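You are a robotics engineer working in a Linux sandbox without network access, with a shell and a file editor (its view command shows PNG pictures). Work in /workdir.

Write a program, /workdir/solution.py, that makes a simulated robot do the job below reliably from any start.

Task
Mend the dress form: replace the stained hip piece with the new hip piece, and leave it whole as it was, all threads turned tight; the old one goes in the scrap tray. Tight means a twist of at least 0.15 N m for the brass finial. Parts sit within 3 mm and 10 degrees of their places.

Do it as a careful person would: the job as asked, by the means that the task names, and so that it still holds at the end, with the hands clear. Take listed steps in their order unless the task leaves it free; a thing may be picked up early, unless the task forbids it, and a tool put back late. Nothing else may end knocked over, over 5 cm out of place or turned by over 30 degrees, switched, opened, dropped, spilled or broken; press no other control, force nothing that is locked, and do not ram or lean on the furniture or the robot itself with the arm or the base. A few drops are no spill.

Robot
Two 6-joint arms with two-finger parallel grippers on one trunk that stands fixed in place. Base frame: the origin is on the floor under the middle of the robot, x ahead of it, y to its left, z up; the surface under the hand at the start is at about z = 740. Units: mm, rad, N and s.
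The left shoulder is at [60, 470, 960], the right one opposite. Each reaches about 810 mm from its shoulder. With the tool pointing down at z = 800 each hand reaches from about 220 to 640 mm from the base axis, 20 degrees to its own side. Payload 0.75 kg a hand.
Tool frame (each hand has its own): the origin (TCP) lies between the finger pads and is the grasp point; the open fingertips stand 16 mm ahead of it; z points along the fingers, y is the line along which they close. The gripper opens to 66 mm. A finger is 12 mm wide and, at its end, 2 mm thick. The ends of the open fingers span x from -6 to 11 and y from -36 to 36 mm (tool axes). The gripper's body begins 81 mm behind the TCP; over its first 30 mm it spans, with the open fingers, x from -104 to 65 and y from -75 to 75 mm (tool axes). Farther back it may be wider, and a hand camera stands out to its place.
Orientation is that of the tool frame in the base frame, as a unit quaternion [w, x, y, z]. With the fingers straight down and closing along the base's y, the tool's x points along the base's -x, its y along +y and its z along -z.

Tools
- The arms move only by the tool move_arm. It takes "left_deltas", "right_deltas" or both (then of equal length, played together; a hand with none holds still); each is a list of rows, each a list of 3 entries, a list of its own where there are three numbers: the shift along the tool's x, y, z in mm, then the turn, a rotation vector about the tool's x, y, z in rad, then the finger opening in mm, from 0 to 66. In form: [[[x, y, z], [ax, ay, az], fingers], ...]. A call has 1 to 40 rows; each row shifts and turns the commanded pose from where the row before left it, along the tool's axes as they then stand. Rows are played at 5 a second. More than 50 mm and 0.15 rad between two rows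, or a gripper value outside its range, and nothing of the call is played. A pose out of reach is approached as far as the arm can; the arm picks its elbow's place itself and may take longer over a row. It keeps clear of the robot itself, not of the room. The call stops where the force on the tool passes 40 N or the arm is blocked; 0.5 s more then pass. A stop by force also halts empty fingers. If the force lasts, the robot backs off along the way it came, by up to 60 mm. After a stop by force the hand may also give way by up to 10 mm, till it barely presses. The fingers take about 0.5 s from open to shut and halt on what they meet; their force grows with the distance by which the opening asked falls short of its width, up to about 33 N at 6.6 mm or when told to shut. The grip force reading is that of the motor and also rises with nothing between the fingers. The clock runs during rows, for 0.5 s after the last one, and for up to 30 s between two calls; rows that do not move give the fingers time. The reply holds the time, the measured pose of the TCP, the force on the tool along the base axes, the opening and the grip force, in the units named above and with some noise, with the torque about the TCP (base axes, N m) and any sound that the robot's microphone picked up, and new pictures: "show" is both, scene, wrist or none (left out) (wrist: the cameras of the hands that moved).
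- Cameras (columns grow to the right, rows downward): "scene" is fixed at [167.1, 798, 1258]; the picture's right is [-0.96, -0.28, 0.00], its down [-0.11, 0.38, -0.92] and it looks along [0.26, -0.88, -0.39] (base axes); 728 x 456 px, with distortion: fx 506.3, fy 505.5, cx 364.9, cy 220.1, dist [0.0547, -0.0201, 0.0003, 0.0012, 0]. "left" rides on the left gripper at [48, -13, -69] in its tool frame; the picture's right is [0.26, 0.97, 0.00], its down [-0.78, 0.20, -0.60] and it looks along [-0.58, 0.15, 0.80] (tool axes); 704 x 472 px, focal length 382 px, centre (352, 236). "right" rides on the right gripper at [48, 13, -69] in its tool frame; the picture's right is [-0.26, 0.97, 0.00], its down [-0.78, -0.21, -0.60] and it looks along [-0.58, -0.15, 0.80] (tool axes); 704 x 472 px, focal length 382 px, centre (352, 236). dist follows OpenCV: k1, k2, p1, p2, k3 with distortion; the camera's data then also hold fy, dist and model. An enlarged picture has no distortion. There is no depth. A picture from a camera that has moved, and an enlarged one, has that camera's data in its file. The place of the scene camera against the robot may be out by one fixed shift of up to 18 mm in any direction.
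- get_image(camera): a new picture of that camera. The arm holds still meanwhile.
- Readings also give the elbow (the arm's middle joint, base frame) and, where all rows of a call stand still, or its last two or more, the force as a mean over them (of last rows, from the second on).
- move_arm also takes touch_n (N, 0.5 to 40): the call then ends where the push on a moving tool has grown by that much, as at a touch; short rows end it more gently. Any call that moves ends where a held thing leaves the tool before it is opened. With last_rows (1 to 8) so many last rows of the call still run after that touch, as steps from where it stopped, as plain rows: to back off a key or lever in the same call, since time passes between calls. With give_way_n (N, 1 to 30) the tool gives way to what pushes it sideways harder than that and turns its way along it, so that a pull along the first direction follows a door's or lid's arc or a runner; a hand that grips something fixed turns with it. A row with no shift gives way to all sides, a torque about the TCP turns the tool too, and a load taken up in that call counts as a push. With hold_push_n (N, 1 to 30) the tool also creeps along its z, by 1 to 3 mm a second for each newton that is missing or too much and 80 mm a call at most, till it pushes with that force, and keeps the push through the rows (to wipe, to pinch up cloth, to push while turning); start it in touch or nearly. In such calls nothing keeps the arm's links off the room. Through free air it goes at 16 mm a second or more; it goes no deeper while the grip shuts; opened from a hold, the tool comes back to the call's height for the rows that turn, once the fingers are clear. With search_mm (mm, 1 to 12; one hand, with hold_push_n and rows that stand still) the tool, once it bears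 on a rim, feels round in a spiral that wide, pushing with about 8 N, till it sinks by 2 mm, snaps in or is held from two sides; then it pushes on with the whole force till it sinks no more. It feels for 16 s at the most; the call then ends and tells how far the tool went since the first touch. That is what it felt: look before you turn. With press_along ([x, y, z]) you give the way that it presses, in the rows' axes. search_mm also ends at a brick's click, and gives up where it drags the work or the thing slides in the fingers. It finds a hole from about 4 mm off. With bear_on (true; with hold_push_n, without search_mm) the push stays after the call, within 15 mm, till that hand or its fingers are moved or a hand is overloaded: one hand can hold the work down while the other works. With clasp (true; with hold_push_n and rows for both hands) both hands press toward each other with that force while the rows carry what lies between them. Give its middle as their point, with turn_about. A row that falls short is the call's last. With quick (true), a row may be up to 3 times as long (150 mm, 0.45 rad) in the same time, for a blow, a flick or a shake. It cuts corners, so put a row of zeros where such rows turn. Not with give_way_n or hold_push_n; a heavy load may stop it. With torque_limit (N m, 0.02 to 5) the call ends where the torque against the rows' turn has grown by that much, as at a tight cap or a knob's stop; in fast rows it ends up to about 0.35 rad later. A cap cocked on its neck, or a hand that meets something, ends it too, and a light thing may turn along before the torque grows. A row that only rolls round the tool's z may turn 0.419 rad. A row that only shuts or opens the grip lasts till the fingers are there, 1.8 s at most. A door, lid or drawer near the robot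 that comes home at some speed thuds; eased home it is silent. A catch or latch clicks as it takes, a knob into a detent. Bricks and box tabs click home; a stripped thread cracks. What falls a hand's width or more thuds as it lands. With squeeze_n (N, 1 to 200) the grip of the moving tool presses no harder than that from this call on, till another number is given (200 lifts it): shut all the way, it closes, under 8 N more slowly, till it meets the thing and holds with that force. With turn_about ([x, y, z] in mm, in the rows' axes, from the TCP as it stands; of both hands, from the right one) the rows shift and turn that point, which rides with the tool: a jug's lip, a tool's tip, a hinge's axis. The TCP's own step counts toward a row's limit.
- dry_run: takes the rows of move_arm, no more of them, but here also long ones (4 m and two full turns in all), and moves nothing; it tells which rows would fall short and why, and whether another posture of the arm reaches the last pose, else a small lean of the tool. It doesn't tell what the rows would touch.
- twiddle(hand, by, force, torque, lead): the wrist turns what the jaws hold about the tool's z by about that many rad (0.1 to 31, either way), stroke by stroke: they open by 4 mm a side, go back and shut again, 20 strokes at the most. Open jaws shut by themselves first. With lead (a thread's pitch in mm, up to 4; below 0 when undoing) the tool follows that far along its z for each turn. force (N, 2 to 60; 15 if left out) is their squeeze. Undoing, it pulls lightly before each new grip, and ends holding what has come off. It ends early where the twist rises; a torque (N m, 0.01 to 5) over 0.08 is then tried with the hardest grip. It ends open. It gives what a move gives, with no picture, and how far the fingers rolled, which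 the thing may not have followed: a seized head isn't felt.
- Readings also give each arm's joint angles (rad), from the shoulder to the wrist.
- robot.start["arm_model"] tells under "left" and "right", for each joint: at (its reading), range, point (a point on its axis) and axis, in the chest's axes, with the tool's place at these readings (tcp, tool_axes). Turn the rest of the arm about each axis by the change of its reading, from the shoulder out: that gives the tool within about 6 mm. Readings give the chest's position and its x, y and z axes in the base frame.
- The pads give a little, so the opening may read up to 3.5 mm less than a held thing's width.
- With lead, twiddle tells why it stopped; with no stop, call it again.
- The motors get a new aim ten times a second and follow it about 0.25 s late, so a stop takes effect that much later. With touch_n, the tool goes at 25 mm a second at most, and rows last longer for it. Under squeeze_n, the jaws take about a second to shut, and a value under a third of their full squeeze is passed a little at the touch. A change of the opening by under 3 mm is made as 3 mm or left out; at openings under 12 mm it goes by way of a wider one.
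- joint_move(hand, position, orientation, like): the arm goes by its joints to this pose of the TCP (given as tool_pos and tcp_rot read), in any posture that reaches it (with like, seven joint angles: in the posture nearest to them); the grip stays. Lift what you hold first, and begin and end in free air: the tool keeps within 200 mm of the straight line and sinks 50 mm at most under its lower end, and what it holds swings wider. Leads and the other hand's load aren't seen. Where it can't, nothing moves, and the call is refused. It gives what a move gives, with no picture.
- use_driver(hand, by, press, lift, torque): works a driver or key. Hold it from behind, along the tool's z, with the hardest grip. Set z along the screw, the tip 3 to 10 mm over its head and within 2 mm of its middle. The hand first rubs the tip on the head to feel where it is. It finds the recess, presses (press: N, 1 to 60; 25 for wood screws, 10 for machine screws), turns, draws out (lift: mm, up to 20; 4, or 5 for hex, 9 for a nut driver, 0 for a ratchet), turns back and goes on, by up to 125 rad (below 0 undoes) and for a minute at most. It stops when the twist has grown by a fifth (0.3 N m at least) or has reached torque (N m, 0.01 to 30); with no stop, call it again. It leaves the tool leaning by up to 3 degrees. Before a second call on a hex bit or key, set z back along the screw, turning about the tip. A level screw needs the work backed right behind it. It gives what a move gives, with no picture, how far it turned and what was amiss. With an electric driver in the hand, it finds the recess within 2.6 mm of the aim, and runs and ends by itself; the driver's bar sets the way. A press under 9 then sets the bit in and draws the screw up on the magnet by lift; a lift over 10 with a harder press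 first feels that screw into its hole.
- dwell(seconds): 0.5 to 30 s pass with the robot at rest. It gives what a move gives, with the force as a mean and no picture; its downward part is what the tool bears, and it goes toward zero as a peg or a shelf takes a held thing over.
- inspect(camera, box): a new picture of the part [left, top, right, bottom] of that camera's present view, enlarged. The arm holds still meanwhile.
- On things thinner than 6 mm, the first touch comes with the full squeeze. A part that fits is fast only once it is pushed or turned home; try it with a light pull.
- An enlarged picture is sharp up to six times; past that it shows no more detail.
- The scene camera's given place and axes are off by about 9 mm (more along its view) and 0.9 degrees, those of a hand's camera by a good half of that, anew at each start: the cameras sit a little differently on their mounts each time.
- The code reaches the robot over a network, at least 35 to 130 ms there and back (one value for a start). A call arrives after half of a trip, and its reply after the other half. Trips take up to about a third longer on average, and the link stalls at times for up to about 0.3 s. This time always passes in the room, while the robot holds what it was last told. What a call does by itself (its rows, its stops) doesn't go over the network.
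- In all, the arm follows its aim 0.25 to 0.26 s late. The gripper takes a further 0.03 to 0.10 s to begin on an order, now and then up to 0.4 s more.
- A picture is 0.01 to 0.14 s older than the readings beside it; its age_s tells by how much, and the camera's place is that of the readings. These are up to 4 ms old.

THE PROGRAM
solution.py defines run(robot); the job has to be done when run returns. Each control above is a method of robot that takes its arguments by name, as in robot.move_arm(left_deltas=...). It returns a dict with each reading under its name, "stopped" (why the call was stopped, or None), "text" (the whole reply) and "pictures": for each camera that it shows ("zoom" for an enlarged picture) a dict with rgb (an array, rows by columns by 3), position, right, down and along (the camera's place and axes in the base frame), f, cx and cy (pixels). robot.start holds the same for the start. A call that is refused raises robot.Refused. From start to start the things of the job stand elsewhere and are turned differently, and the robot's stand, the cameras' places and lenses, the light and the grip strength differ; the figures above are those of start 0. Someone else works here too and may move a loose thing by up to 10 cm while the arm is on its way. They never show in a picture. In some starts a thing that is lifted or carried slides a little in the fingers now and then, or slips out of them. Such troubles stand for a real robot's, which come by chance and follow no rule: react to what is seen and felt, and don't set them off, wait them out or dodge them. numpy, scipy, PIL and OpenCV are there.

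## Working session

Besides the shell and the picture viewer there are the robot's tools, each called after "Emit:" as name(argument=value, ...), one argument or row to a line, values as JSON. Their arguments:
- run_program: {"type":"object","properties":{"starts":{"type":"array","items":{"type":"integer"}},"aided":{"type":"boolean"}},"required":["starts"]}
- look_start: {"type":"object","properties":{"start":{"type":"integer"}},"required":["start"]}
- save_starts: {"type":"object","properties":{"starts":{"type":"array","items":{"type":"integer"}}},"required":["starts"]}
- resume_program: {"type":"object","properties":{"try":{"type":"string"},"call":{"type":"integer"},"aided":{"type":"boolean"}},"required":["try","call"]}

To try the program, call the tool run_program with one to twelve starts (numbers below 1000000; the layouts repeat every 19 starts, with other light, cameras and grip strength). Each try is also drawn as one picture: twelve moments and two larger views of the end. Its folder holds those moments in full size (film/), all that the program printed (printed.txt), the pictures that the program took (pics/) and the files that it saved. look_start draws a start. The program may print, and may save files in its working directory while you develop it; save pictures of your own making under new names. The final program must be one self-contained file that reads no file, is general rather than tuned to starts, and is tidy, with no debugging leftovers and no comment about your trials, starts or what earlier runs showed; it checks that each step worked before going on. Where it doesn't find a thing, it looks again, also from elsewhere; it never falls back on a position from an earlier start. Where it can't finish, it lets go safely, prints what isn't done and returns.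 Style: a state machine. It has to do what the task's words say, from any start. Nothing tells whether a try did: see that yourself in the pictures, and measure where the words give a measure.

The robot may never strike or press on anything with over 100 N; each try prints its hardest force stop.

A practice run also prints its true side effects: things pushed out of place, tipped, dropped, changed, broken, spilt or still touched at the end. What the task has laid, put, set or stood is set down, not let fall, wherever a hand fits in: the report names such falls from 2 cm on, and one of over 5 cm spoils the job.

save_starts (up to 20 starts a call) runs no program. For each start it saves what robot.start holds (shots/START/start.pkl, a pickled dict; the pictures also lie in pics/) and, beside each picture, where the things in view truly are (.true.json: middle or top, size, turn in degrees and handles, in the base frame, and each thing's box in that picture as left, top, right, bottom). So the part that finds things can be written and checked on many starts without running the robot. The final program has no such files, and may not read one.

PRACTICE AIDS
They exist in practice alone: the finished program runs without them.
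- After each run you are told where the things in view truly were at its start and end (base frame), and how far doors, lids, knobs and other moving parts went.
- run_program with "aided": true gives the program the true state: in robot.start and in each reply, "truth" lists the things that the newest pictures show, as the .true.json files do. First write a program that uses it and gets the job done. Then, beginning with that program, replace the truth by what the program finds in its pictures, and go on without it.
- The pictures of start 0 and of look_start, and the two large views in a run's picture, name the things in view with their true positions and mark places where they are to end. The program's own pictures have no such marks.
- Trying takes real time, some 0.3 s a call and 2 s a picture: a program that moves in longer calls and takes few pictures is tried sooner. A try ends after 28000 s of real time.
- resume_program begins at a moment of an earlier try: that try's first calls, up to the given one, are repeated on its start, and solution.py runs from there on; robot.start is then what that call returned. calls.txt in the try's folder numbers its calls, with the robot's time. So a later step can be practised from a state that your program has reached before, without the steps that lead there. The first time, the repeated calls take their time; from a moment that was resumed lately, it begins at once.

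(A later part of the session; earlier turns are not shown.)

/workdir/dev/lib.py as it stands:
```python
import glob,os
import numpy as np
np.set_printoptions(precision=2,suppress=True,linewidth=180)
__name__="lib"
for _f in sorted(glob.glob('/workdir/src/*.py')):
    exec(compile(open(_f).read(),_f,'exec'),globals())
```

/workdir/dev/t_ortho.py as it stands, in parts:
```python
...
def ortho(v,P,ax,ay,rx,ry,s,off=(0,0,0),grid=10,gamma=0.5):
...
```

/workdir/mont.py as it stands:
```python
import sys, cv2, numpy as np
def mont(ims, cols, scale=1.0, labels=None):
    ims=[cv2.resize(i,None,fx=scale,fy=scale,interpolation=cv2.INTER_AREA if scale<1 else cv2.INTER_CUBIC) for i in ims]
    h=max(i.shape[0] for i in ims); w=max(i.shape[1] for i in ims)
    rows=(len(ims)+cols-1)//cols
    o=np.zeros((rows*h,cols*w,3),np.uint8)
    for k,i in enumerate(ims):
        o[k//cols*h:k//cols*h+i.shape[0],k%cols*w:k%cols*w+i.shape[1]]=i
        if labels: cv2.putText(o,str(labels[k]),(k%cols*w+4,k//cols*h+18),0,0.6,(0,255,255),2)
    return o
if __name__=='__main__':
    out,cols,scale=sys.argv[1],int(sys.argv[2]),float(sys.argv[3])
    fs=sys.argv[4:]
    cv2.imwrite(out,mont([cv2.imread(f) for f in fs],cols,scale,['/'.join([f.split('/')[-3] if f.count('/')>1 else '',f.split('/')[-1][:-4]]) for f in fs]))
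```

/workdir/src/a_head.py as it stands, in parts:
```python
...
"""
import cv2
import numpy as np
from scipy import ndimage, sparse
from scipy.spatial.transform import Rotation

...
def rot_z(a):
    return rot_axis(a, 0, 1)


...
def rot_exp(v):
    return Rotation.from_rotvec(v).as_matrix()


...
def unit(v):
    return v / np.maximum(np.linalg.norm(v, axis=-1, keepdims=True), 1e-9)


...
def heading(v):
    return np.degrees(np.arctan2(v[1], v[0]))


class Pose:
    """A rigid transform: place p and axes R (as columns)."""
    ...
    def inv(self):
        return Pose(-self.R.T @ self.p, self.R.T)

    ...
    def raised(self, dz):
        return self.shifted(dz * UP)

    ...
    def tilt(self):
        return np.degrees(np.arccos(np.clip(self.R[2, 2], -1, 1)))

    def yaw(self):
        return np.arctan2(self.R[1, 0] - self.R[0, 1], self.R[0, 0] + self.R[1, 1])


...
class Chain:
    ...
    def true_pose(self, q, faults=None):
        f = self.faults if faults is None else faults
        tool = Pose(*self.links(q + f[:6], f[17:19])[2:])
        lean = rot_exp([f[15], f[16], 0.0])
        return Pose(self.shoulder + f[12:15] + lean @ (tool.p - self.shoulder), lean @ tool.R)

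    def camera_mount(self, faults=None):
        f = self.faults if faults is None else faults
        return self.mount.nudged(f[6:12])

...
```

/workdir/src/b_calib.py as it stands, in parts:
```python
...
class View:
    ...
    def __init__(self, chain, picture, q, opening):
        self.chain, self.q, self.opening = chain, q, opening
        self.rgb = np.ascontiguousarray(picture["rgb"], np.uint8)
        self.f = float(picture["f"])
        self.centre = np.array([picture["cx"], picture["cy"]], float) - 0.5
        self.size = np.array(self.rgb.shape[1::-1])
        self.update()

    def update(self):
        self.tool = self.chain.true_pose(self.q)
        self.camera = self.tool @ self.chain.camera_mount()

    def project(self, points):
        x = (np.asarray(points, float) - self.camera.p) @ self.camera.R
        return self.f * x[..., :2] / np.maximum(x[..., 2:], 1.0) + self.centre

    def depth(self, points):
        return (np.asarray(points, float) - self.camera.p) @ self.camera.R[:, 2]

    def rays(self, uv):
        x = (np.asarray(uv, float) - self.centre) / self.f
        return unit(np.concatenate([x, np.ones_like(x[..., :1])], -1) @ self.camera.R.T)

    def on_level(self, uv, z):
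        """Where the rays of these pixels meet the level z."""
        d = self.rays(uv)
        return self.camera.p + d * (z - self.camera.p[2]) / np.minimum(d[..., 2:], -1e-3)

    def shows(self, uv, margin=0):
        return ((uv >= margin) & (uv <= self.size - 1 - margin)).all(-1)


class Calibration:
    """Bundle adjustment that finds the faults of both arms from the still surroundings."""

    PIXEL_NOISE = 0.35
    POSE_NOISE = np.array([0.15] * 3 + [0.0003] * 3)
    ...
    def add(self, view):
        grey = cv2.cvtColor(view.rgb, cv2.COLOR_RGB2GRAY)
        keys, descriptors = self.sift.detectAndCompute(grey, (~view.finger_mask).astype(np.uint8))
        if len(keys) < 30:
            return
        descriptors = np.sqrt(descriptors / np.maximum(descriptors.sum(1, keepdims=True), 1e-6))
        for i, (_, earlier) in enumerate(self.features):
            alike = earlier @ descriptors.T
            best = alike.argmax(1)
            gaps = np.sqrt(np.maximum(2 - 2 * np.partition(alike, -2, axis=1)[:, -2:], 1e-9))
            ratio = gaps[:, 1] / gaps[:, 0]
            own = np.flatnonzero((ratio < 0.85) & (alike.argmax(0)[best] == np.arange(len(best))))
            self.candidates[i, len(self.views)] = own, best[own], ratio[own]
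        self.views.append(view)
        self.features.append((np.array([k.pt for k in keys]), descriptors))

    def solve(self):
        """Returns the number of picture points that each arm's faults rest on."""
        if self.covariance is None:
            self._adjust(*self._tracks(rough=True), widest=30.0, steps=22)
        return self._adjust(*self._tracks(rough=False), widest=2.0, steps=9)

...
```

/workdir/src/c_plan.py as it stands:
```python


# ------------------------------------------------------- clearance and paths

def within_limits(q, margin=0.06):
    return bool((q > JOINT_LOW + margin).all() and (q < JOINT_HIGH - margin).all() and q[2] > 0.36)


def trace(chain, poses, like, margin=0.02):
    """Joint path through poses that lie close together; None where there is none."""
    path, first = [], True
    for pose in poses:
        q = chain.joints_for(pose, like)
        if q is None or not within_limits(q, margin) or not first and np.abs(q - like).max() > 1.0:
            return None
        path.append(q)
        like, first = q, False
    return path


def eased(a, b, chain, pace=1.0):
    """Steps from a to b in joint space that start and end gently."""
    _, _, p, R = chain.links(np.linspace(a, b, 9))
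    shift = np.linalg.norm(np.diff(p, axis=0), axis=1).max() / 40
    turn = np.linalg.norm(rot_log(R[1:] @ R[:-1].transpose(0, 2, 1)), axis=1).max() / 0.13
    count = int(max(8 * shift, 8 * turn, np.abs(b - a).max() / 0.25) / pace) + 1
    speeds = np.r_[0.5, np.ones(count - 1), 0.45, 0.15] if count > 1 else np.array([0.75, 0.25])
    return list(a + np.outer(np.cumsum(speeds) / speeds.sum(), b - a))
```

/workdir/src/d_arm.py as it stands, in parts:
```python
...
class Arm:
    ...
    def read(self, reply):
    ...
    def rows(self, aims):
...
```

View /workdir/v/a.jpg

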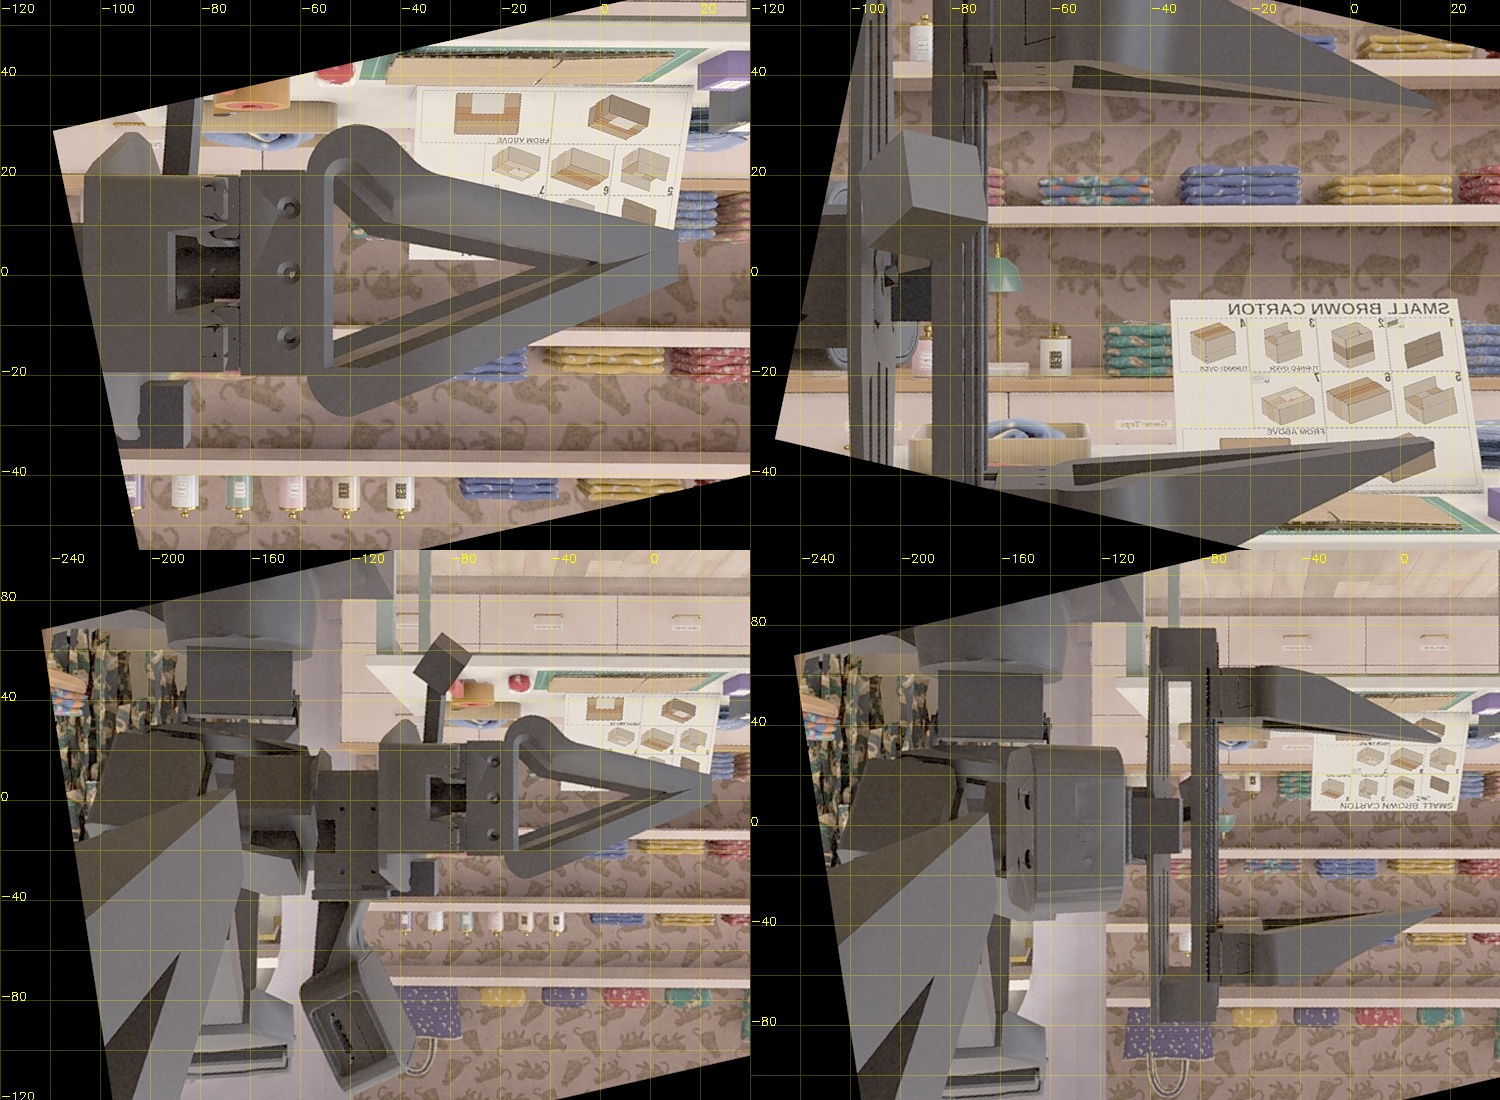

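```bash
cd /workdir
cat > dev/t_o2.py <<'EOF'
import sys; sys.path.insert(0,'/workdir/dev');sys.path.insert(0,'/workdir')
from t_ortho import *
def ld(r): return pickle.load(open(f'runs/{r}_start0/log.pkl','rb'))['views']
V=ld('007')
F=Pose([464.5,86,740],rot_z(np.radians(-110)))
for i,v in enumerate(V): 
    e=F.inv()(v.camera.p);print(i,v.tag,e.round(),round(heading(e)),round(v.f))
def side(v,P,rx,rz,s,grid=5):
    e=P.inv()(v.camera.p);d=unit(np.array([-e[1],e[0],0]))
    return ortho(v,P,d,(0,0,1),rx,rz,s,grid=grid,gamma=0.8)
V9=ld('009');V12=ld('012');V13=ld('013');V14=ld('014')
F2=Pose([464.5,84,740],rot_z(np.radians(-109)))
a=[side(V9[7],F2,(-20,20),(195,275),9,2),side(V9[5],F2,(-20,20),(180,260),9,2),side(V12[10],F2,(-20,20),(185,225),18,2),side(V14[7],F2,(-60,60),(-20,100),6,5)]
print([x.shape for x in a])
cv2.imwrite('v/a.jpg',np.hstack([x[:720] for x in a]))
EOF
python3 dev/t_o2.py
```

```text
0 form [260.   1. 176.] 0 382
1 bust [260.   1. 176.] 0 1067
2 hip [260.   1. 176.] 0 908
3 finial [260.   1. 176.] 0 2241
4 form [ 184. -184.  176.] -45 382
5 bust [ 184. -184.  176.] -45 1067
6 hip [ 184. -184.  176.] -45 908
7 finial [ 184. -184.  176.] -45 2226
8 form [   0. -259.  173.] -90 382
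9 bust [   0. -259.  173.] -90 1063
10 hip [   0. -259.  173.] -90 906
11 finial [   0. -259.  173.] -90 2222
12 form [-167. -199.  173.] -130 382
13 bust [-167. -199.  173.] -130 1067
14 hip [-167. -199.  173.] -130 908
15 finial [-167. -199.  173.] -130 2222
16 form [-257.  -45.  175.] -170 382
17 bust [-257.  -45.  175.] -170 1067
18 hip [-257.  -45.  175.] -170 915
19 finial [-257.  -45.  175.] -170 2226
20 above [ -8. -63. 323.] -97 382
21 obs [198. -35. 236.] -10 382
22 open [198. -35. 236.] -10 1336
23 shut [197. -35. 236.] -10 1336
24 shut [ -1. -51. 295.] -91 382
25  [196. -34. 236.] -10 382
26 tw [196. -34. 236.] -10 1326
27  [196. -34. 236.] -10 382
28 tw [196. -34. 236.] -10 1326
29  [196. -34. 236.] -10 382
30 tw [196. -34. 236.] -10 1325
[(720, 360, 3), (720, 360, 3), (720, 720, 3), (720, 720, 3)]
```

View /workdir/v/a.jpg

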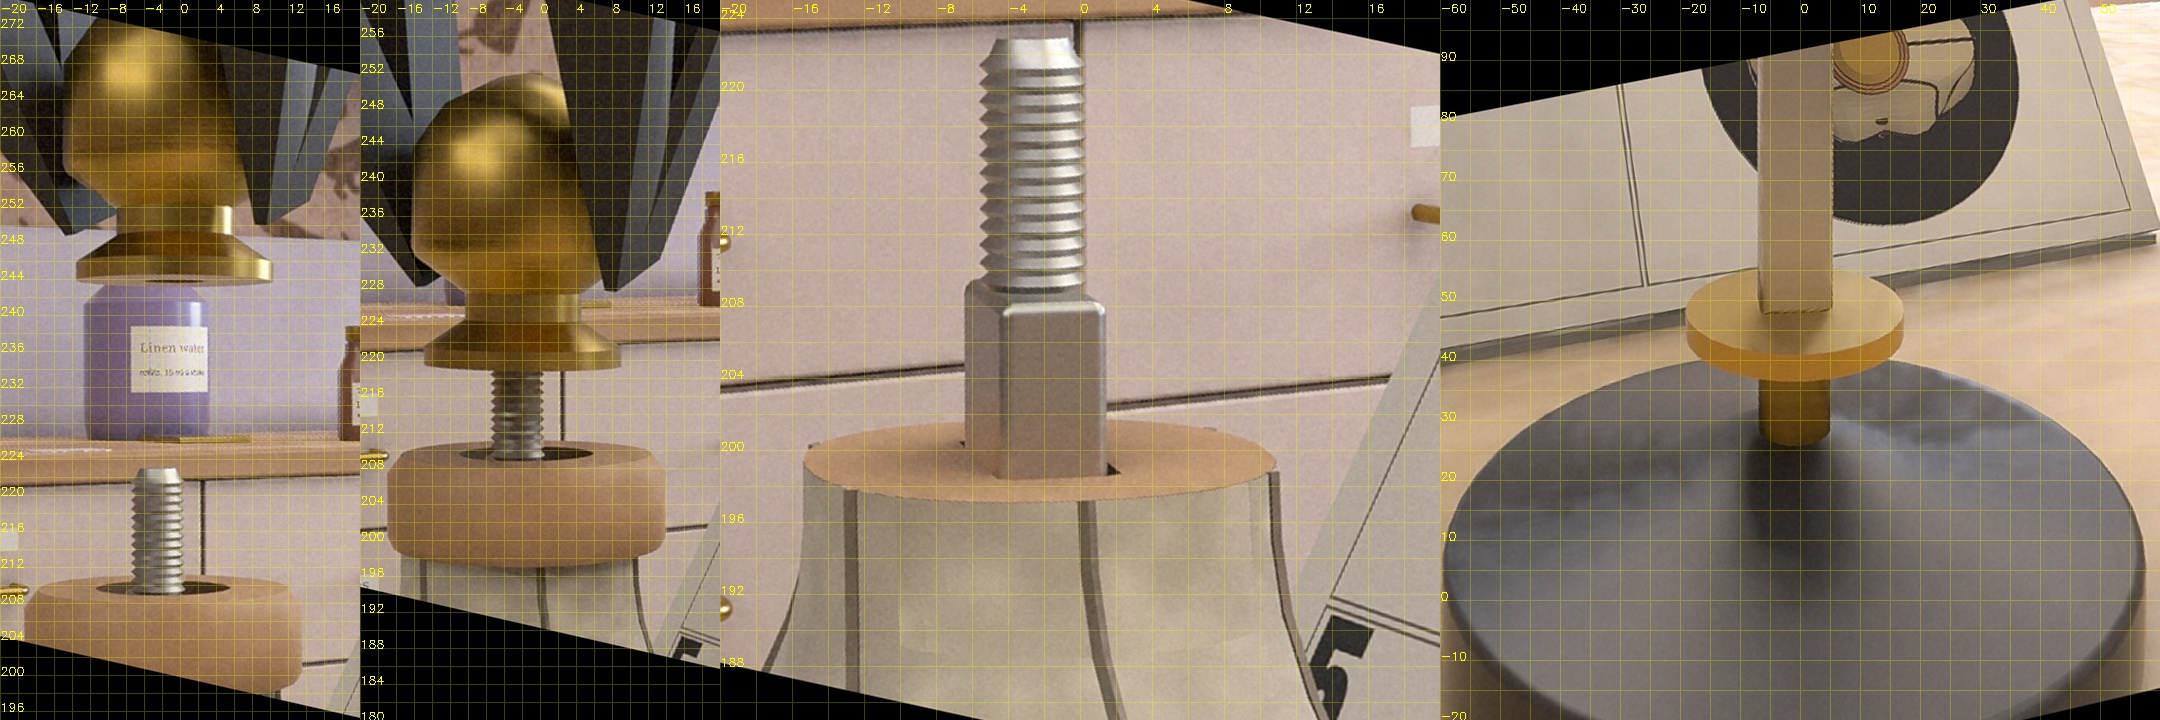

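```bash
cd /workdir; cat > dev/t_o2.py <<'EOF'
import sys; sys.path.insert(0,'/workdir/dev');sys.path.insert(0,'/workdir')
from t_ortho import *
def ld(r): return pickle.load(open(f'runs/{r}_start0/log.pkl','rb'))['views']
V=ld('007')
F=Pose([464.5,86,740],rot_z(np.radians(-110)))
def side(v,P,rx,rz,s,grid=5):
    e=P.inv()(v.camera.p);d=unit(np.array([-e[1],e[0],0]))
    return ortho(v,P,d,(0,0,1),rx,rz,s,grid=grid,gamma=0.7)
a=[side(V[1],F,(-35,35),(105,245),6),side(V[9],F,(-45,45),(105,245),6),side(V[2],F,(-35,35),(-20,120),6),side(V[10],F,(-60,60),(-20,120),6)]
cv2.imwrite('v/a.jpg',np.hstack([x[:840] for x in a]))
EOF
python3 dev/t_o2.py
```

```text
(no output)
```

View /workdir/v/a.jpg

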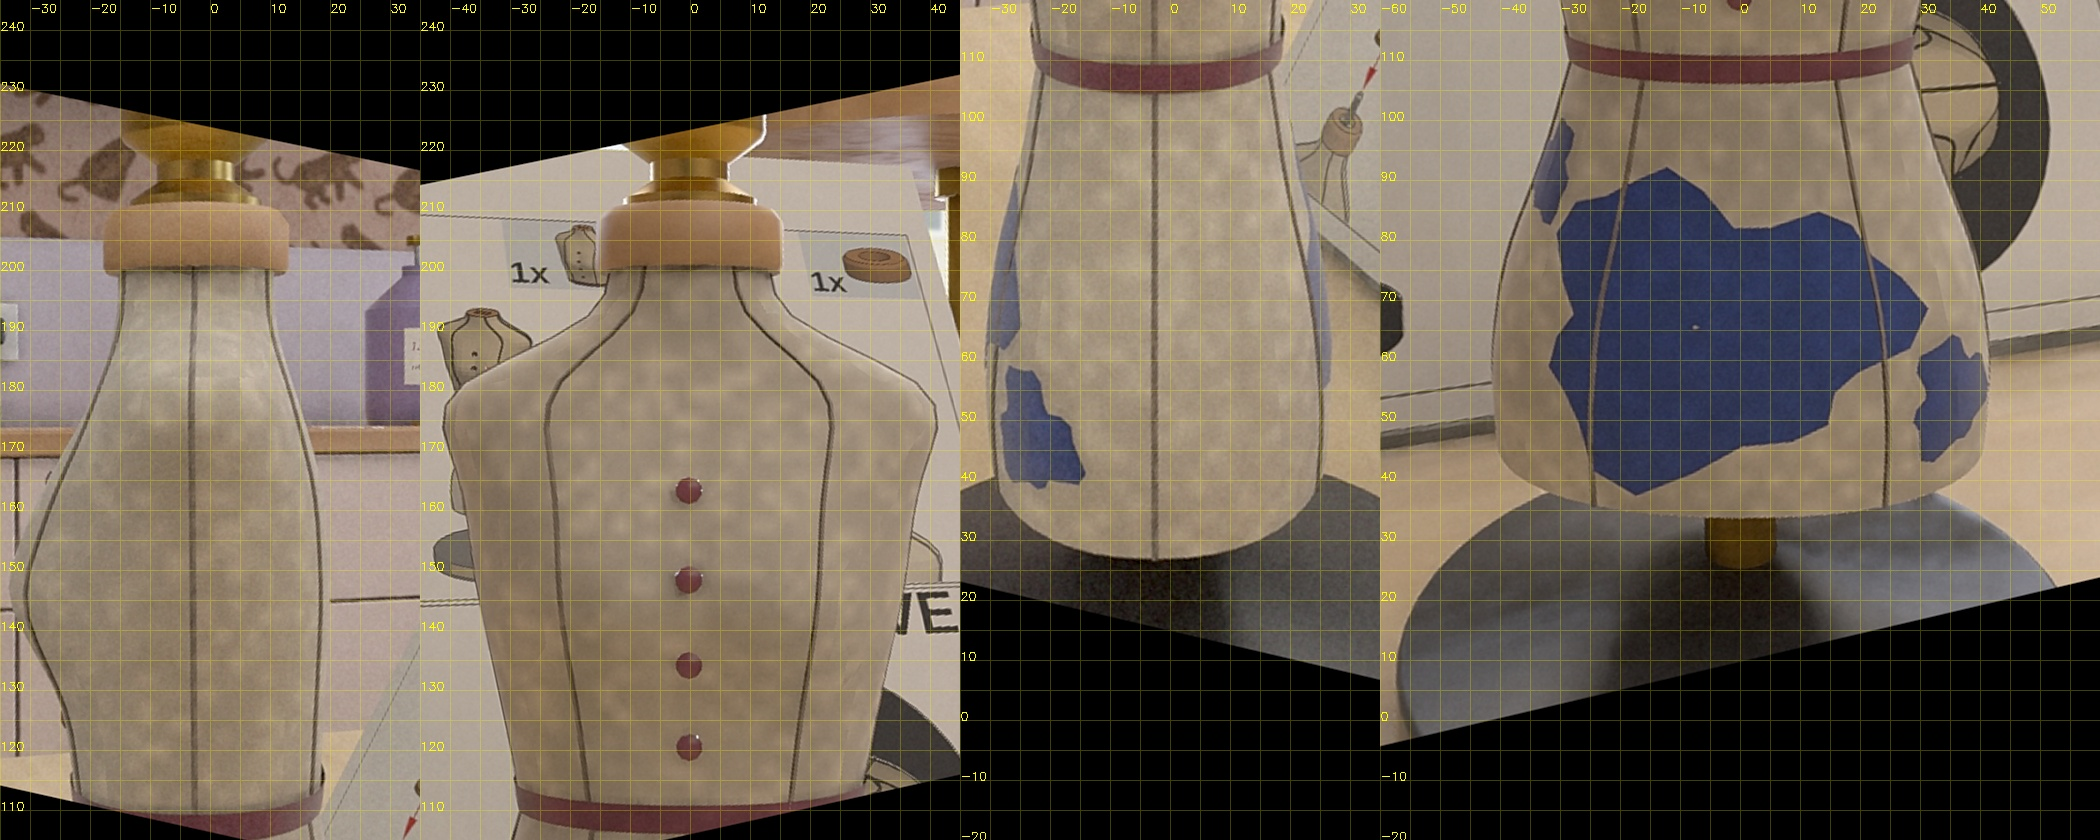

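```bash
cd /workdir; git init -q 2>/dev/null; mv src/b_calib.py src/c_calib.py; mv src/c_plan.py src/e_plan.py; mv src/d_arm.py src/f_arm.py
cat > src/b_shapes.py <<'EOF'


# ------------------------------------------------------------------ shapes

def span_inside(normals, offsets, start, way):
    """The part of each segment start + t * way (t from 0 to 1) that lies behind all planes."""
    rate = way @ normals.T
    t = (offsets - start @ normals.T) / np.where(np.abs(rate) < 1e-9, 1e-9, rate)
    entering = rate <= -1e-9
    return np.where(entering, t, 0.0).max(1).clip(min=0.0), np.where(entering, 1.0, t).min(1).clip(max=1.0)


class Hull:
    """A convex solid round its corners."""

    def __init__(self, corners):
        self.corners = np.array(corners, float)
        planes = np.unique(ConvexHull(self.corners).equations.round(6), axis=0)
        self.normals, self.offsets = planes[:, :3], -planes[:, 3]

    def distance(self, points):
        return (points @ self.normals.T - self.offsets).max(-1)

    def hides(self, points, eye, slack):
        enter, leave = span_inside(self.normals, self.offsets - slack, points, eye - points)
        return enter < leave

    def outline(self, eye):
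        return np.zeros((0, 7))


def box(xs, ys, zs):
    return Hull(list(itertools.product(xs, ys, zs)))


class Loft:
    """An upright solid with oval sections.

    Its rows hold height, half length (x), half width (y) and the chest's swell towards -y.
    Rows of two make it round.
    """

    def __init__(self, rows, squareness=2.0, step=2.5, chest=(0.0, 1.0)):
        self.rows = np.array([(*row, row[1], 0.0) if len(row) == 2 else (*row, 0.0)[:4] for row in rows], float)
        self.squareness, self.step, self.chest = squareness, step, chest
        levels = np.concatenate([np.linspace(a[0] + 0.02, b[0] - 0.02, int(np.linalg.norm(b - a) / step) + 2)
                                 for a, b in zip(self.rows, self.rows[1:])])[:, None]
        turn = np.linspace(0, 2 * np.pi, 61)
        self.grid = self.surface(levels, turn)
        self.normals = unit(np.cross(self.surface(levels, turn + 0.01) - self.surface(levels, turn - 0.01),
                                     self.surface(levels + 0.01, turn) - self.grid))
        self.corners = self.grid[:, ::5].reshape(-1, 3)
        self.bounds = box(*zip(self.grid.min((0, 1)), self.grid.max((0, 1))))

    def column(self, k, z):
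        return np.interp(z, self.rows[:, 0], self.rows[:, k])

    def half_width(self, x, y, z):
        if not self.rows[:, 3].any():
            return self.column(2, z)
        middle, spread = self.chest
        swell = np.exp(-((x - middle) / spread) ** 2) + np.exp(-((x + middle) / spread) ** 2)
        return self.column(2, z) + (y < 0) * self.column(3, z) * swell

    def surface(self, z, turn):
        c, s = np.cos(turn), np.sin(turn)
        scale = (np.abs(c) ** self.squareness + np.abs(s) ** self.squareness) ** (-1 / self.squareness)
        x = self.column(1, z) * c * scale
        return np.stack(np.broadcast_arrays(x, self.half_width(x, s, z) * s * scale, z), -1)

    def distance(self, points):
        x, y, z = np.moveaxis(points, -1, 0)
        n = self.squareness
        size = (np.abs(x / self.column(1, z)) ** n + np.abs(y / self.half_width(x, y, z)) ** n + 1e-9) ** (1 / n)
        radial = (np.hypot(x, y) + 1e-3) * (1 - 1 / size)
        axial = np.maximum(self.rows[0, 0] - z, z - self.rows[-1, 0])
        return np.where((radial > 0) & (axial > 0), np.hypot(radial, axial), np.maximum(radial, axial))

    def hides(self, points, eye, slack):
        enter, leave = span_inside(self.bounds.normals, self.bounds.offsets, points, eye - points)
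        hidden = enter < leave
        t = np.linspace(enter[hidden], leave[hidden], 26)[1:-1, :, None]
        hidden[hidden] = (self.distance(points[hidden] + t * (eye - points[hidden])) < -slack).any(0)
        return hidden

    def outline(self, eye):
        """Marks along the silhouette."""
        facing = ((eye - self.grid) * self.normals).sum(-1)
        both = np.concatenate([self.grid, self.normals], -1)
        found = []
        for f, v in ((facing, both), (facing.T[::2], both.transpose(1, 0, 2)[::2])):
            i, j = np.nonzero(f[:, :-1] * f[:, 1:] < 0)
            found.append(v[i, j] + (f[i, j] / (f[i, j] - f[i, j + 1]))[:, None] * (v[i, j + 1] - v[i, j]))
        found = np.concatenate(found)
        found = found[np.unique(np.round(found[:, :3] / self.step), axis=0, return_index=True)[1]]
        return np.c_[found[:, :3], unit(np.cross(found[:, 3:], eye - found[:, :3])), np.zeros(len(found))]

    def rim(self, z, scale=1.0):
        return curve(self.surface(z, np.linspace(0, 2 * np.pi, 121)) * [scale, scale, 1.0], self.step)

    def seam(self, turn):
        return curve(self.surface(self.rows[:, 0], turn) + 0.15 * rot_z(turn)[:, 0], self.step, width=0.8)


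def curve(corners, step, width=0.0):
    """Marks along a polyline: place, tangent and, for a dark line instead of an edge, its width."""
    corners = np.array(corners, float)
    length = np.r_[0, np.cumsum(np.linalg.norm(np.diff(corners, axis=0), axis=1))]
    count = max(int(length[-1] / step), 1)
    at = (np.arange(count) + 0.5) * length[-1] / count
    before, after = (np.transpose([np.interp(at + d, length, c) for c in corners.T]) for d in (-0.2, 0.2))
    return np.c_[(before + after) / 2, unit(after - before), np.full(count, width)]


def oblong(half_x, half_y, z, step, corner=0.6):
    """Marks along a level rectangle, short of its corners."""
    a, b = half_x - corner, half_y - corner
    return np.concatenate([curve([(s * x0, s * y0, z), (s * x1, s * y1, z)], step) for s in (1, -1)
                           for x0, y0, x1, y1 in ((-a, half_y, a, half_y), (half_x, -b, half_x, b))])


def circle(radius, z, step):
    return curve(rot_z(np.linspace(0, 2 * np.pi, 121)) @ [radius, 0.0, z], step)


class Shape:
    """Solids, the edges and lines that show on them, and patches of a telling colour."""

    def __init__(self, solids, marks=(), patches=None, symmetry=1):
        self.solids, self.patches, self.symmetry = solids, patches or {}, symmetry
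        self.marks = np.concatenate([np.zeros((0, 7)), *marks])
        self.corners = np.concatenate([s.corners for s in solids])
        self.middle = (self.corners.min(0) + self.corners.max(0)) / 2
        self.radius = np.linalg.norm(self.corners - self.middle, axis=1).max()
        self.height = self.corners[:, 2].max()

    def distance(self, points):
        return np.min([s.distance(points) for s in self.solids], axis=0)

    def hides(self, points, eye, slack):
        return np.any([s.hides(points, eye, slack) for s in self.solids], axis=0)

    def contour(self, eye):
        """The marks that show from there."""
        marks = np.concatenate([self.marks, *(s.outline(eye) for s in self.solids)])
        return marks[~self.hides(marks[:, :3], eye, 0.35)]


class Body:
    """A shape at a place."""

    def __init__(self, name, shape, pose=None):
        self.name, self.shape, self.pose = name, shape, pose

    def at(self, pose):
        return Body(self.name, self.shape, pose)

    @property
    def middle(self):
        return self.pose(self.shape.middle)

    def distance(self, points):
        return self.shape.distance(self.pose.inv()(points))

    def hides(self, points, eye, slack=0.0):
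        sight = points - eye
        along = np.clip(sight @ (self.middle - eye) / np.maximum((sight ** 2).sum(1), 1e-9), 0, 1)
        near = np.linalg.norm(eye + along[:, None] * sight - self.middle, axis=1) < self.shape.radius - slack
        if near.any():
            inverse = self.pose.inv()
            near[near] = self.shape.hides(inverse(points[near]), inverse(eye), slack)
        return near


def hand_shape(opening):
    fingers = [Hull([(x, side * (opening / 2 + y), z) for z, xs, ys in (
        (15.5, (-2, 9), (0, 2)), (-48, (-27, 25), (5.5, 29)), (-75, (-21, 21), (7, 29))) for x in xs for y in ys])
        for side in (1, -1)]
    return Shape(fingers + [box((-21, 28), (-78, 78), (-104, -72)), box((-38, 28), (-32, 32), (-230, -104)),
                            box((-116, -38), (-24, 24), (-141, -95))])
EOF
cat > src/d_fit.py <<'EOF'


# ------------------------------------------------- fitting shapes to pictures

class Sighting:
    """The marks of one body in one view, with the edges found beside them."""

    CHOICES = 3

    def __init__(self, body, view, others, reach):
        self.view = view
        marks = body.shape.contour(body.pose.inv()(view.camera.p))
        self.total = len(marks)
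        places = body.pose(marks[:, :3])
        seen = view.shows(view.project(places), 2) & (view.depth(places) > 25)
        for other in others:
            seen[seen] = ~other.hides(places[seen], view.camera.p, 0.35)
        for hand in view.hands:
            seen[seen] = ~hand.hides(places[seen], view.camera.p, -0.6)
        self.marks, places = marks[seen], places[seen]
        self.uv = view.project(places)
        way = view.project(places + 0.1 * self.marks[:, 3:6] @ body.pose.R.T) - self.uv
        self.normals = unit(way) @ [[0, 1], [-1, 0]]
        self.scale = view.f / np.median(view.depth(places)) if seen.any() else 1.0
        self.offsets, self.strengths = np.zeros((2, len(places), self.CHOICES))
        if seen.any():
            self._find_edges(max(reach * self.scale, 3.0))

    def _find_edges(self, reach):
        step = max(0.5, reach / 20, 0.05 * self.scale)
        blur = max(0.8, 1.5 * step) / step
        half_line = max(1.8, 0.9 * self.scale) / step
        pad = int(3 * blur + half_line) + 1
        across = np.arange(-int(reach / step) - pad, int(reach / step) + pad + 1) * step
        along = np.linspace(-1, 1, 5) * max(1.5, 0.5 * self.scale)
        tangents = self.normals @ [[0, -1], [1, 0]]
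        at = (self.uv[:, None, None] + along[:, None, None] * tangents[:, None, None]
              + across[:, None] * self.normals[:, None, None])
        patches = self.view.sample(at, step)
        profile = ndimage.gaussian_filter1d(patches.mean(1), blur, axis=1, mode="nearest")
        slope = np.linalg.norm(np.gradient(profile, axis=1), axis=2) * 2.5 * blur
        askew = np.linalg.norm(ndimage.gaussian_filter1d(patches[:, -1] - patches[:, 0], blur, axis=1), axis=2)
        light = profile[..., 0]
        sides = [ndimage.shift(light, (0, d), order=1, mode="nearest") for d in (-half_line, half_line)]
        dark = (sides[0] + sides[1]) / 2 - light - 0.3 * np.abs(sides[0] - sides[1])
        response = np.where(self.marks[:, 6:] > 0, 1.5 * dark, slope)
        before, here, after = (response[:, pad + d:len(across) - pad + d] for d in (-1, 0, 1))
        contrast = np.maximum(here - 0.5 * askew[:, pad:-pad], 0) * ((here > before) & (here >= after))
        best = np.argsort(-contrast, axis=1)[:, :self.CHOICES]
        before, here, after, contrast = (np.take_along_axis(a, best, 1) for a in (before, here, after, contrast))
        fraction = np.clip(0.5 * (after - before) / np.maximum(2 * here - before - after, 1e-6), -0.5, 0.5)
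        self.offsets = across[pad + best] + fraction * step
        self.strengths = contrast ** 2 / (contrast ** 2 + EDGE_CONTRAST ** 2)

    def pull(self, pose, camera, spread):
        """For each mark: how far off its edge lies (px), how sure that is, and the slopes by a nudge."""
        places = pose(self.marks[:, :3])
        x = camera.inv()(places)
        uv = self.view.f * x[:, :2] / x[:, 2:] + self.view.centre
        gaps = self.offsets - ((uv - self.uv) * self.normals).sum(1)[:, None]
        sigma = np.hypot(0.6, spread * self.scale)
        votes = self.strengths * np.exp(-0.5 * (gaps / sigma) ** 2)
        total = votes.sum(1)
        by_x = np.c_[self.normals, -(self.normals * x[:, :2]).sum(1) / x[:, 2]] * self.view.f / x[:, 2:]
        gap = (votes * gaps).sum(1) / np.maximum(total, 1e-9)
        return gap, total / (total + 0.25) / (2 * sigma) ** 2, places, by_x @ camera.R.T, votes.max(1)


EDGE_CONTRAST = 0.07


class Fit:
    """Moves bodies, and each view a little, until the bodies' marks lie on edges in the pictures.

    Each body comes with the spread (mm, rad; base axes) of its pose as it is given.
    """

    VIEW_SPREAD = np.array([0.7] * 3 + [0.001] * 3)

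    def __init__(self, spreads, views, others=(), reach=6.0, view_spread=1.0):
        self.bodies, self.views, self.others = list(spreads), list(views), list(others)
        self.pairs = list(itertools.product(range(len(self.bodies)), range(len(self.views))))
        self.spread = np.concatenate([*spreads.values(), *[self.VIEW_SPREAD * view_spread] * len(views)])
        self.state = np.zeros((len(self.bodies) + len(self.views), 6))
        self.cameras = [v.camera for v in views]
        while True:
            self._descend(reach)
            if reach < 1.0:
                break
            reach *= 0.42

    def pose(self, body):
        nudge = self.state[self.bodies.index(body)]
        turned = rot_exp(nudge[3:]) @ body.pose.R
        return Pose(body.middle + nudge[:3] - turned @ body.shape.middle, turned)

    def score(self, body):
        """The share of the body's visible marks that lie on an edge."""
        return self._support[self.bodies.index(body)].sum() / max(self._count[self.bodies.index(body)].sum(), 30)

    def doubt(self, body):
        """Standard deviations of the body's place and turn."""
        return self._doubt[self.bodies.index(body)]

    def _descend(self, reach):
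        count = len(self.bodies)
        placed = [b.at(self.pose(b)) for b in self.bodies]
        views = [v.nudged(d) for v, d in zip(self.views, self.state[count:])]
        self.sightings = [Sighting(placed[i], views[k], placed[:i] + placed[i + 1:] + self.others, reach)
                          for i, k in self.pairs]
        self._support, self._count = np.zeros((2, count, len(views)))
        for spread in np.geomspace(reach / 2, reach / 5, 6):
            H, g = np.diag(self.spread ** -2.0), -self.state.ravel() / self.spread ** 2
            poses = [self.pose(b) for b in self.bodies]
            cameras = [v.camera.nudged(d) for v, d in zip(self.views, self.state[count:])]
            for (i, k), sighting in zip(self.pairs, self.sightings):
                gap, weight, places, slope, votes = sighting.pull(poses[i], cameras[k], max(spread, 0.15))
                J = np.c_[slope, np.cross(places - poses[i](self.bodies[i].shape.middle), slope),
                          -slope, -np.cross(places - cameras[k].p, slope)]
                index = np.r_[6 * i:6 * i + 6, 6 * (count + k):6 * (count + k) + 6]
                H[np.ix_(index, index)] += (J.T * weight) @ J
                g[index] += J.T @ (weight * gap)
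                self._support[i, k], self._count[i, k] = votes.sum(), len(votes)
            self.state += 1.3 * np.linalg.solve(H, g).reshape(-1, 6)
        self._doubt = np.sqrt(np.diag(np.linalg.inv(H))).reshape(-1, 6)


def spread(shift, rise, tilt, yaw):
    """How well a pose is known: mm sideways, mm in height, degrees of tilt and of yaw."""
    return np.r_[shift, shift, rise, np.radians([tilt, tilt, yaw])] + 1e-6
EOF
python3 - <<'EOF'
s=open('/workdir/src/a_head.py').read()
s=s.replace("import cv2\n","import copy\nimport itertools\n\nimport cv2\n").replace("from scipy.spatial.transform","from scipy.spatial import ConvexHull\nfrom scipy.spatial.transform")
open('/workdir/src/a_head.py','w').write(s)
s=open('/workdir/src/c_calib.py').read()
s=s.replace('''        self.camera = self.tool @ self.chain.camera_mount()

''','''        self.camera = self.tool @ self.chain.camera_mount()
        self.hands = [Body("hand", hand_shape(self.opening), self.tool)]
        if getattr(self, "other", None):
            chain, q, opening = self.other
            self.hands.append(Body("hand", hand_shape(opening), chain.true_pose(q)))

    def nudged(self, nudge):
        view = copy.copy(self)
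        view.camera = self.camera.nudged(nudge)
        return view

    def tones(self, blur):
        """Log brightness and two colour differences, blurred by so many pixels."""
        level = int(np.log2(max(blur, 1.0)) * 2)
        if level not in self._tones:
            r, g, b = np.log(self.rgb.astype(np.float32) + 16).transpose(2, 0, 1)
            tones = np.dstack([0.3 * r + 0.5 * g + 0.2 * b, 1.5 * (r - g), 0.75 * (r + g) - 1.5 * b])
            self._tones[level] = cv2.GaussianBlur(tones, (0, 0), 0.5 * 2 ** (level / 2))
        return self._tones[level]

    def sample(self, uv, blur):
        flat = uv.reshape(-1, uv.shape[-2], 2).astype(np.float32)
        values = cv2.remap(self.tones(blur), flat, None, cv2.INTER_LINEAR, borderMode=cv2.BORDER_REPLICATE)
        return values.reshape(*uv.shape[:-1], 3)

''').replace("        self.update()\n\n    def update","        self._tones = {}\n        self.update()\n\n    def update")
s=s.replace("(~view.finger_mask).astype(np.uint8)","None")
s=s.replace('''            own = np.flatnonzero((ratio < 0.85) & (alike.argmax(0)[best] == np.arange(len(best))))''','''            moved = np.linalg.norm(pixels[best] - earlier_pixels, axis=1) > 3
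            own = np.flatnonzero((ratio < 0.85) & moved & (alike.argmax(0)[best] == np.arange(len(best))))''')
s=s.replace("        for i, (_, earlier) in enumerate(self.features):","        pixels = np.array([k.pt for k in keys])\n        for i, (earlier_pixels, earlier) in enumerate(self.features):").replace("self.features.append((np.array([k.pt for k in keys]), descriptors))","self.features.append((pixels, descriptors))")
open('/workdir/src/c_calib.py','w').write(s)
EOF
cat > dev/dv.py <<'EOF'
"offline helpers"
import sys; sys.path.insert(0,'/workdir/dev');sys.path.insert(0,'/workdir')
from lib import *
import pickle,glob,time
from mont import mont
def ld(r,chains=None):
    D=pickle.load(open(glob.glob(f'/workdir/runs/{r}_*/log.pkl')[0],'rb'));V=D['views']
    for v in V:
        v._tones={}
        if isinstance(getattr(v,'other',None),Pose): v.other=None
        if chains: v.chain=chains['left' if v.chain.side>0 else 'right']
        v.update()
    return V
def draw(v,bodies,others=(),z=2,crop=True,cam=None,size=700):
    w=v if cam is None else cam
    S=[Sighting(b,w,[o for o in list(bodies)+list(others) if o is not b],1.0) for b in bodies]
    uv=np.concatenate([s.uv for s in S])
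    lo,hi=np.zeros(2),v.size.astype(float)
    if crop and len(uv):
        c=(uv.min(0)+uv.max(0))/2;h=(uv.max(0)-uv.min(0)).max()/2*1.12+8;lo,hi=c-h,c+h
    z=size/(hi-lo).max()
    M=np.array([[-z,0,z*hi[0]],[0,-z,z*hi[1]]])
    im=cv2.warpAffine(v.rgb[...,::-1].copy(),M,tuple(np.int32((hi-lo)*z+0.01)),flags=cv2.INTER_CUBIC)
    im=(255*(im/255.)**0.8).astype(np.uint8)
    for b,s in zip(bodies,S):
        votes=s.pull(b.pose,w.camera,0.2)[4]
        for u,k in zip(s.uv,votes):
            p=(M@np.r_[u,1]*16).astype(int);cv2.circle(im,tuple(p),24,(0,255,0) if k>0.4 else (0,0,255),-1,cv2.LINE_AA,4)
    return im
def show(ims,cols,scale=1.0,labels=None,out='/workdir/v/a.jpg'): cv2.imwrite(out,mont(ims,cols,scale,labels))
def tpose(v,name):
    t=[t for t in v.truth if name in t['name']][0];c=t['centre'];return Pose([c[0],c[1],t['foot_top_z'][0]],rot_z(np.radians(t['yaw'])))
EOF
cat > dev/shp.py <<'EOF'
from dv import *
P0=dict(
 hip=[[0,39,26.5],[6,40.3,27.5],[12,40.7,28],[20,40,27.7],[30,38.2,26.5],[40,35,24.5],[50,31.8,22.3],[62,28.5,20]],hsq=[2.2],hseam=[0.95],
 bust=[[0,28.5,20,0],[10,30.2,20.4,1],[20,32,21,4],[28,33.5,21.3,8.5],[35,34.8,21.3,10.5],[42,36,21.2,8.5],[52,38,20.5,4],[62,40.7,18.5,1],[67,39.5,16.8,0],[70,36,15.7,0],[76,24,14,0],[81,16,12.9,0],[85,13.7,12.4,0],[88,13.3,12.3,0]],bsq=[2.2],bseam=[0.95],chest=[13,11],
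 band=[[0.3,29.3,20.9],[4.6,29.8,21.1]],
 fin=[[0,10.9],[2,10.9],[5.5,6.4],[8.7,6.4],[14,12.4],[21,12.4],[25.5,11.2],[30,6.8],[32,2]],
 ring=[[0,13.9],[1.5,15.4],[8.5,15.4],[10,13.9]],rbore=[7.4],fbore=[3.3],slot=[6.5,3.5,8.5,5.5],
 base=[[0,56],[12,56],[14,54],[20,20],[27,6]],collar=[43,18,6],post=[6,3,207],stud=[2.8,219.4,2.05],plate=[0.3,3,10])
def build(P):
    slot=P['slot']
    hip=Loft(P['hip'],P['hsq'][0],3.0);t=P['hseam'][0]
    seams=lambda l,t:[l.seam(a) for a in (0,t,np.pi-t,np.pi,np.pi+t,-t)]
    HIP=Shape([hip],[hip.rim(0),hip.rim(62),*seams(hip,t),oblong(slot[0],slot[1],62,1.5),oblong(slot[2],slot[3],0,2.5)],symmetry=2)
    bust=Loft(P['bust'],P['bsq'][0],3.0,P['chest']);band=Loft(P['band'],P['bsq'][0],3.0)
    BUST=Shape([bust,band],[band.rim(P['band'][0][0]),band.rim(P['band'][1][0]),bust.rim(88),*seams(bust,P['bseam'][0]),oblong(slot[0],slot[1],88,1.5),oblong(slot[2],slot[3],0,2.5)])
    fin=Loft(P['fin'],step=1.3);FIN=Shape([fin],[fin.rim(P['fin'][k][0]) for k in range(4)]+[circle(P['fbore'][0],0,1.3)],symmetry=0)
    ring=Loft(P['ring'],step=1.6);RING=Shape([ring],[ring.rim(0),ring.rim(10),circle(P['rbore'][0],0,1.3),circle(P['rbore'][0],10,1.3)],symmetry=0)
    base=Loft(P['base'],step=4);c=P['collar'];collar=Loft([(c[0],c[1]),(48,c[1])]);stem=Loft([(P['base'][-1][0],c[2]),(c[0],c[2])])
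    a,b,h=P['post'];r,zc,rt=P['stud'];stud=Loft([(h,r),(zc,r),(221,rt)],step=1.0)
    post=Loft([(48,a,b),(h,a,b)],12,3.0)
    STAND=Shape([base,stem,collar,post,stud],[base.rim(0),base.rim(P['base'][1][0]),collar.rim(48),collar.rim(c[0]),oblong(a,b,h,1.2),stud.rim(221)])
    return dict(hip=HIP,bust=BUST,fin=FIN,ring=RING,stand=STAND)
if __name__=='__main__' or sys.argv[0].endswith('shp.py'):
    S=build(P0);V=ld('007')
    F=Pose([464.5,86,740],rot_z(np.radians(-110)))
    B=[Body(n,S[n],F.raised(z)) for n,z in (('stand',0),('hip',48),('bust',110),('ring',198),('fin',208))]
    t=time.time();f=Fit({b:spread(2,2,0.3,2) for b in B},V[:20],view_spread=3);print(time.time()-t)
    for b in B: p=f.pose(b);print(b.name,p.p,p.tilt(),np.degrees(p.yaw()),f.score(b),f.doubt(b))
    print(f.state[5:]*[1,1,1,57,57,57])
    B2=[b.at(f.pose(b)) for b in B]
    show([draw(V[i],B2,cam=V[i].nudged(f.state[5+i]),size=640) for i in (1,5,13,2,6,7)],3)
EOF
python3 dev/shp.py
```

```text
1.5439558029174805
stand [462.61  86.67 744.48] 0.5361992752325048 -112.01755632846745 0.7776721373909101 [0.54 0.51 0.46 0.   0.   0.03]
hip [462.97  87.26 788.94] 0.7782305431192562 -110.15712987769004 0.4032365116269355 [0.44 0.44 0.44 0.   0.   0.  ]
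bust [463.05  86.8  851.63] 0.365039974836402 -110.28892423188262 0.45524805162086424 [0.43 0.43 0.43 0.   0.   0.  ]
ring [462.77  87.21 939.29] 0.3370082799883206 -110.01356534633439 0.5968577576421625 [0.43 0.43 0.43 0.   0.   0.03]
fin [462.65  87.09 948.99] 0.4171182702869655 -110.04942984607857 0.43541292919333224 [0.43 0.43 0.43 0.   0.   0.03]
[[ 0.55 -0.19 -0.85  0.14  0.01  0.05]
 [ 0.26 -0.93 -0.56  0.05 -0.07  0.03]
 [ 1.17  0.57 -0.99  0.11  0.11  0.09]
 [ 0.86  1.45 -0.13  0.05  0.04 -0.  ]
 [-0.24 -1.29 -0.95  0.14 -0.2   0.12]
 [-0.39 -1.05 -0.35 -0.03 -0.08  0.08]
 [ 0.95 -0.43 -0.76  0.08 -0.07  0.08]
 [ 2.5   0.91  0.33  0.12  0.07 -0.01]
 [-0.58  0.9  -0.83 -0.22 -0.18  0.  ]
 [-0.53  0.41 -0.11  0.19 -0.08  0.02]
 [ 1.09  0.12 -0.37 -0.01  0.01 -0.  ]
 [ 0.03  0.11 -0.14 -0.14  0.02 -0.  ]
 [ 0.59  0.43 -0.67 -0.2   0.03 -0.1 ]
 [-0.15  0.87 -0.08 -0.03 -0.    0.03]
 [ 1.67 -0.62 -0.75 -0.12  0.09 -0.16]
 [ 1.72 -2.33  0.48 -0.03  0.04  0.01]
 [ 0.36 -0.47 -1.26 -0.13  0.2  -0.05]
 [ 0.67  0.71 -0.67 -0.04  0.05 -0.07]
 [ 0.15 -2.44 -1.53 -0.02  0.17 -0.08]
 [-0.12 -2.18 -0.07  0.02  0.05  0.  ]]
```

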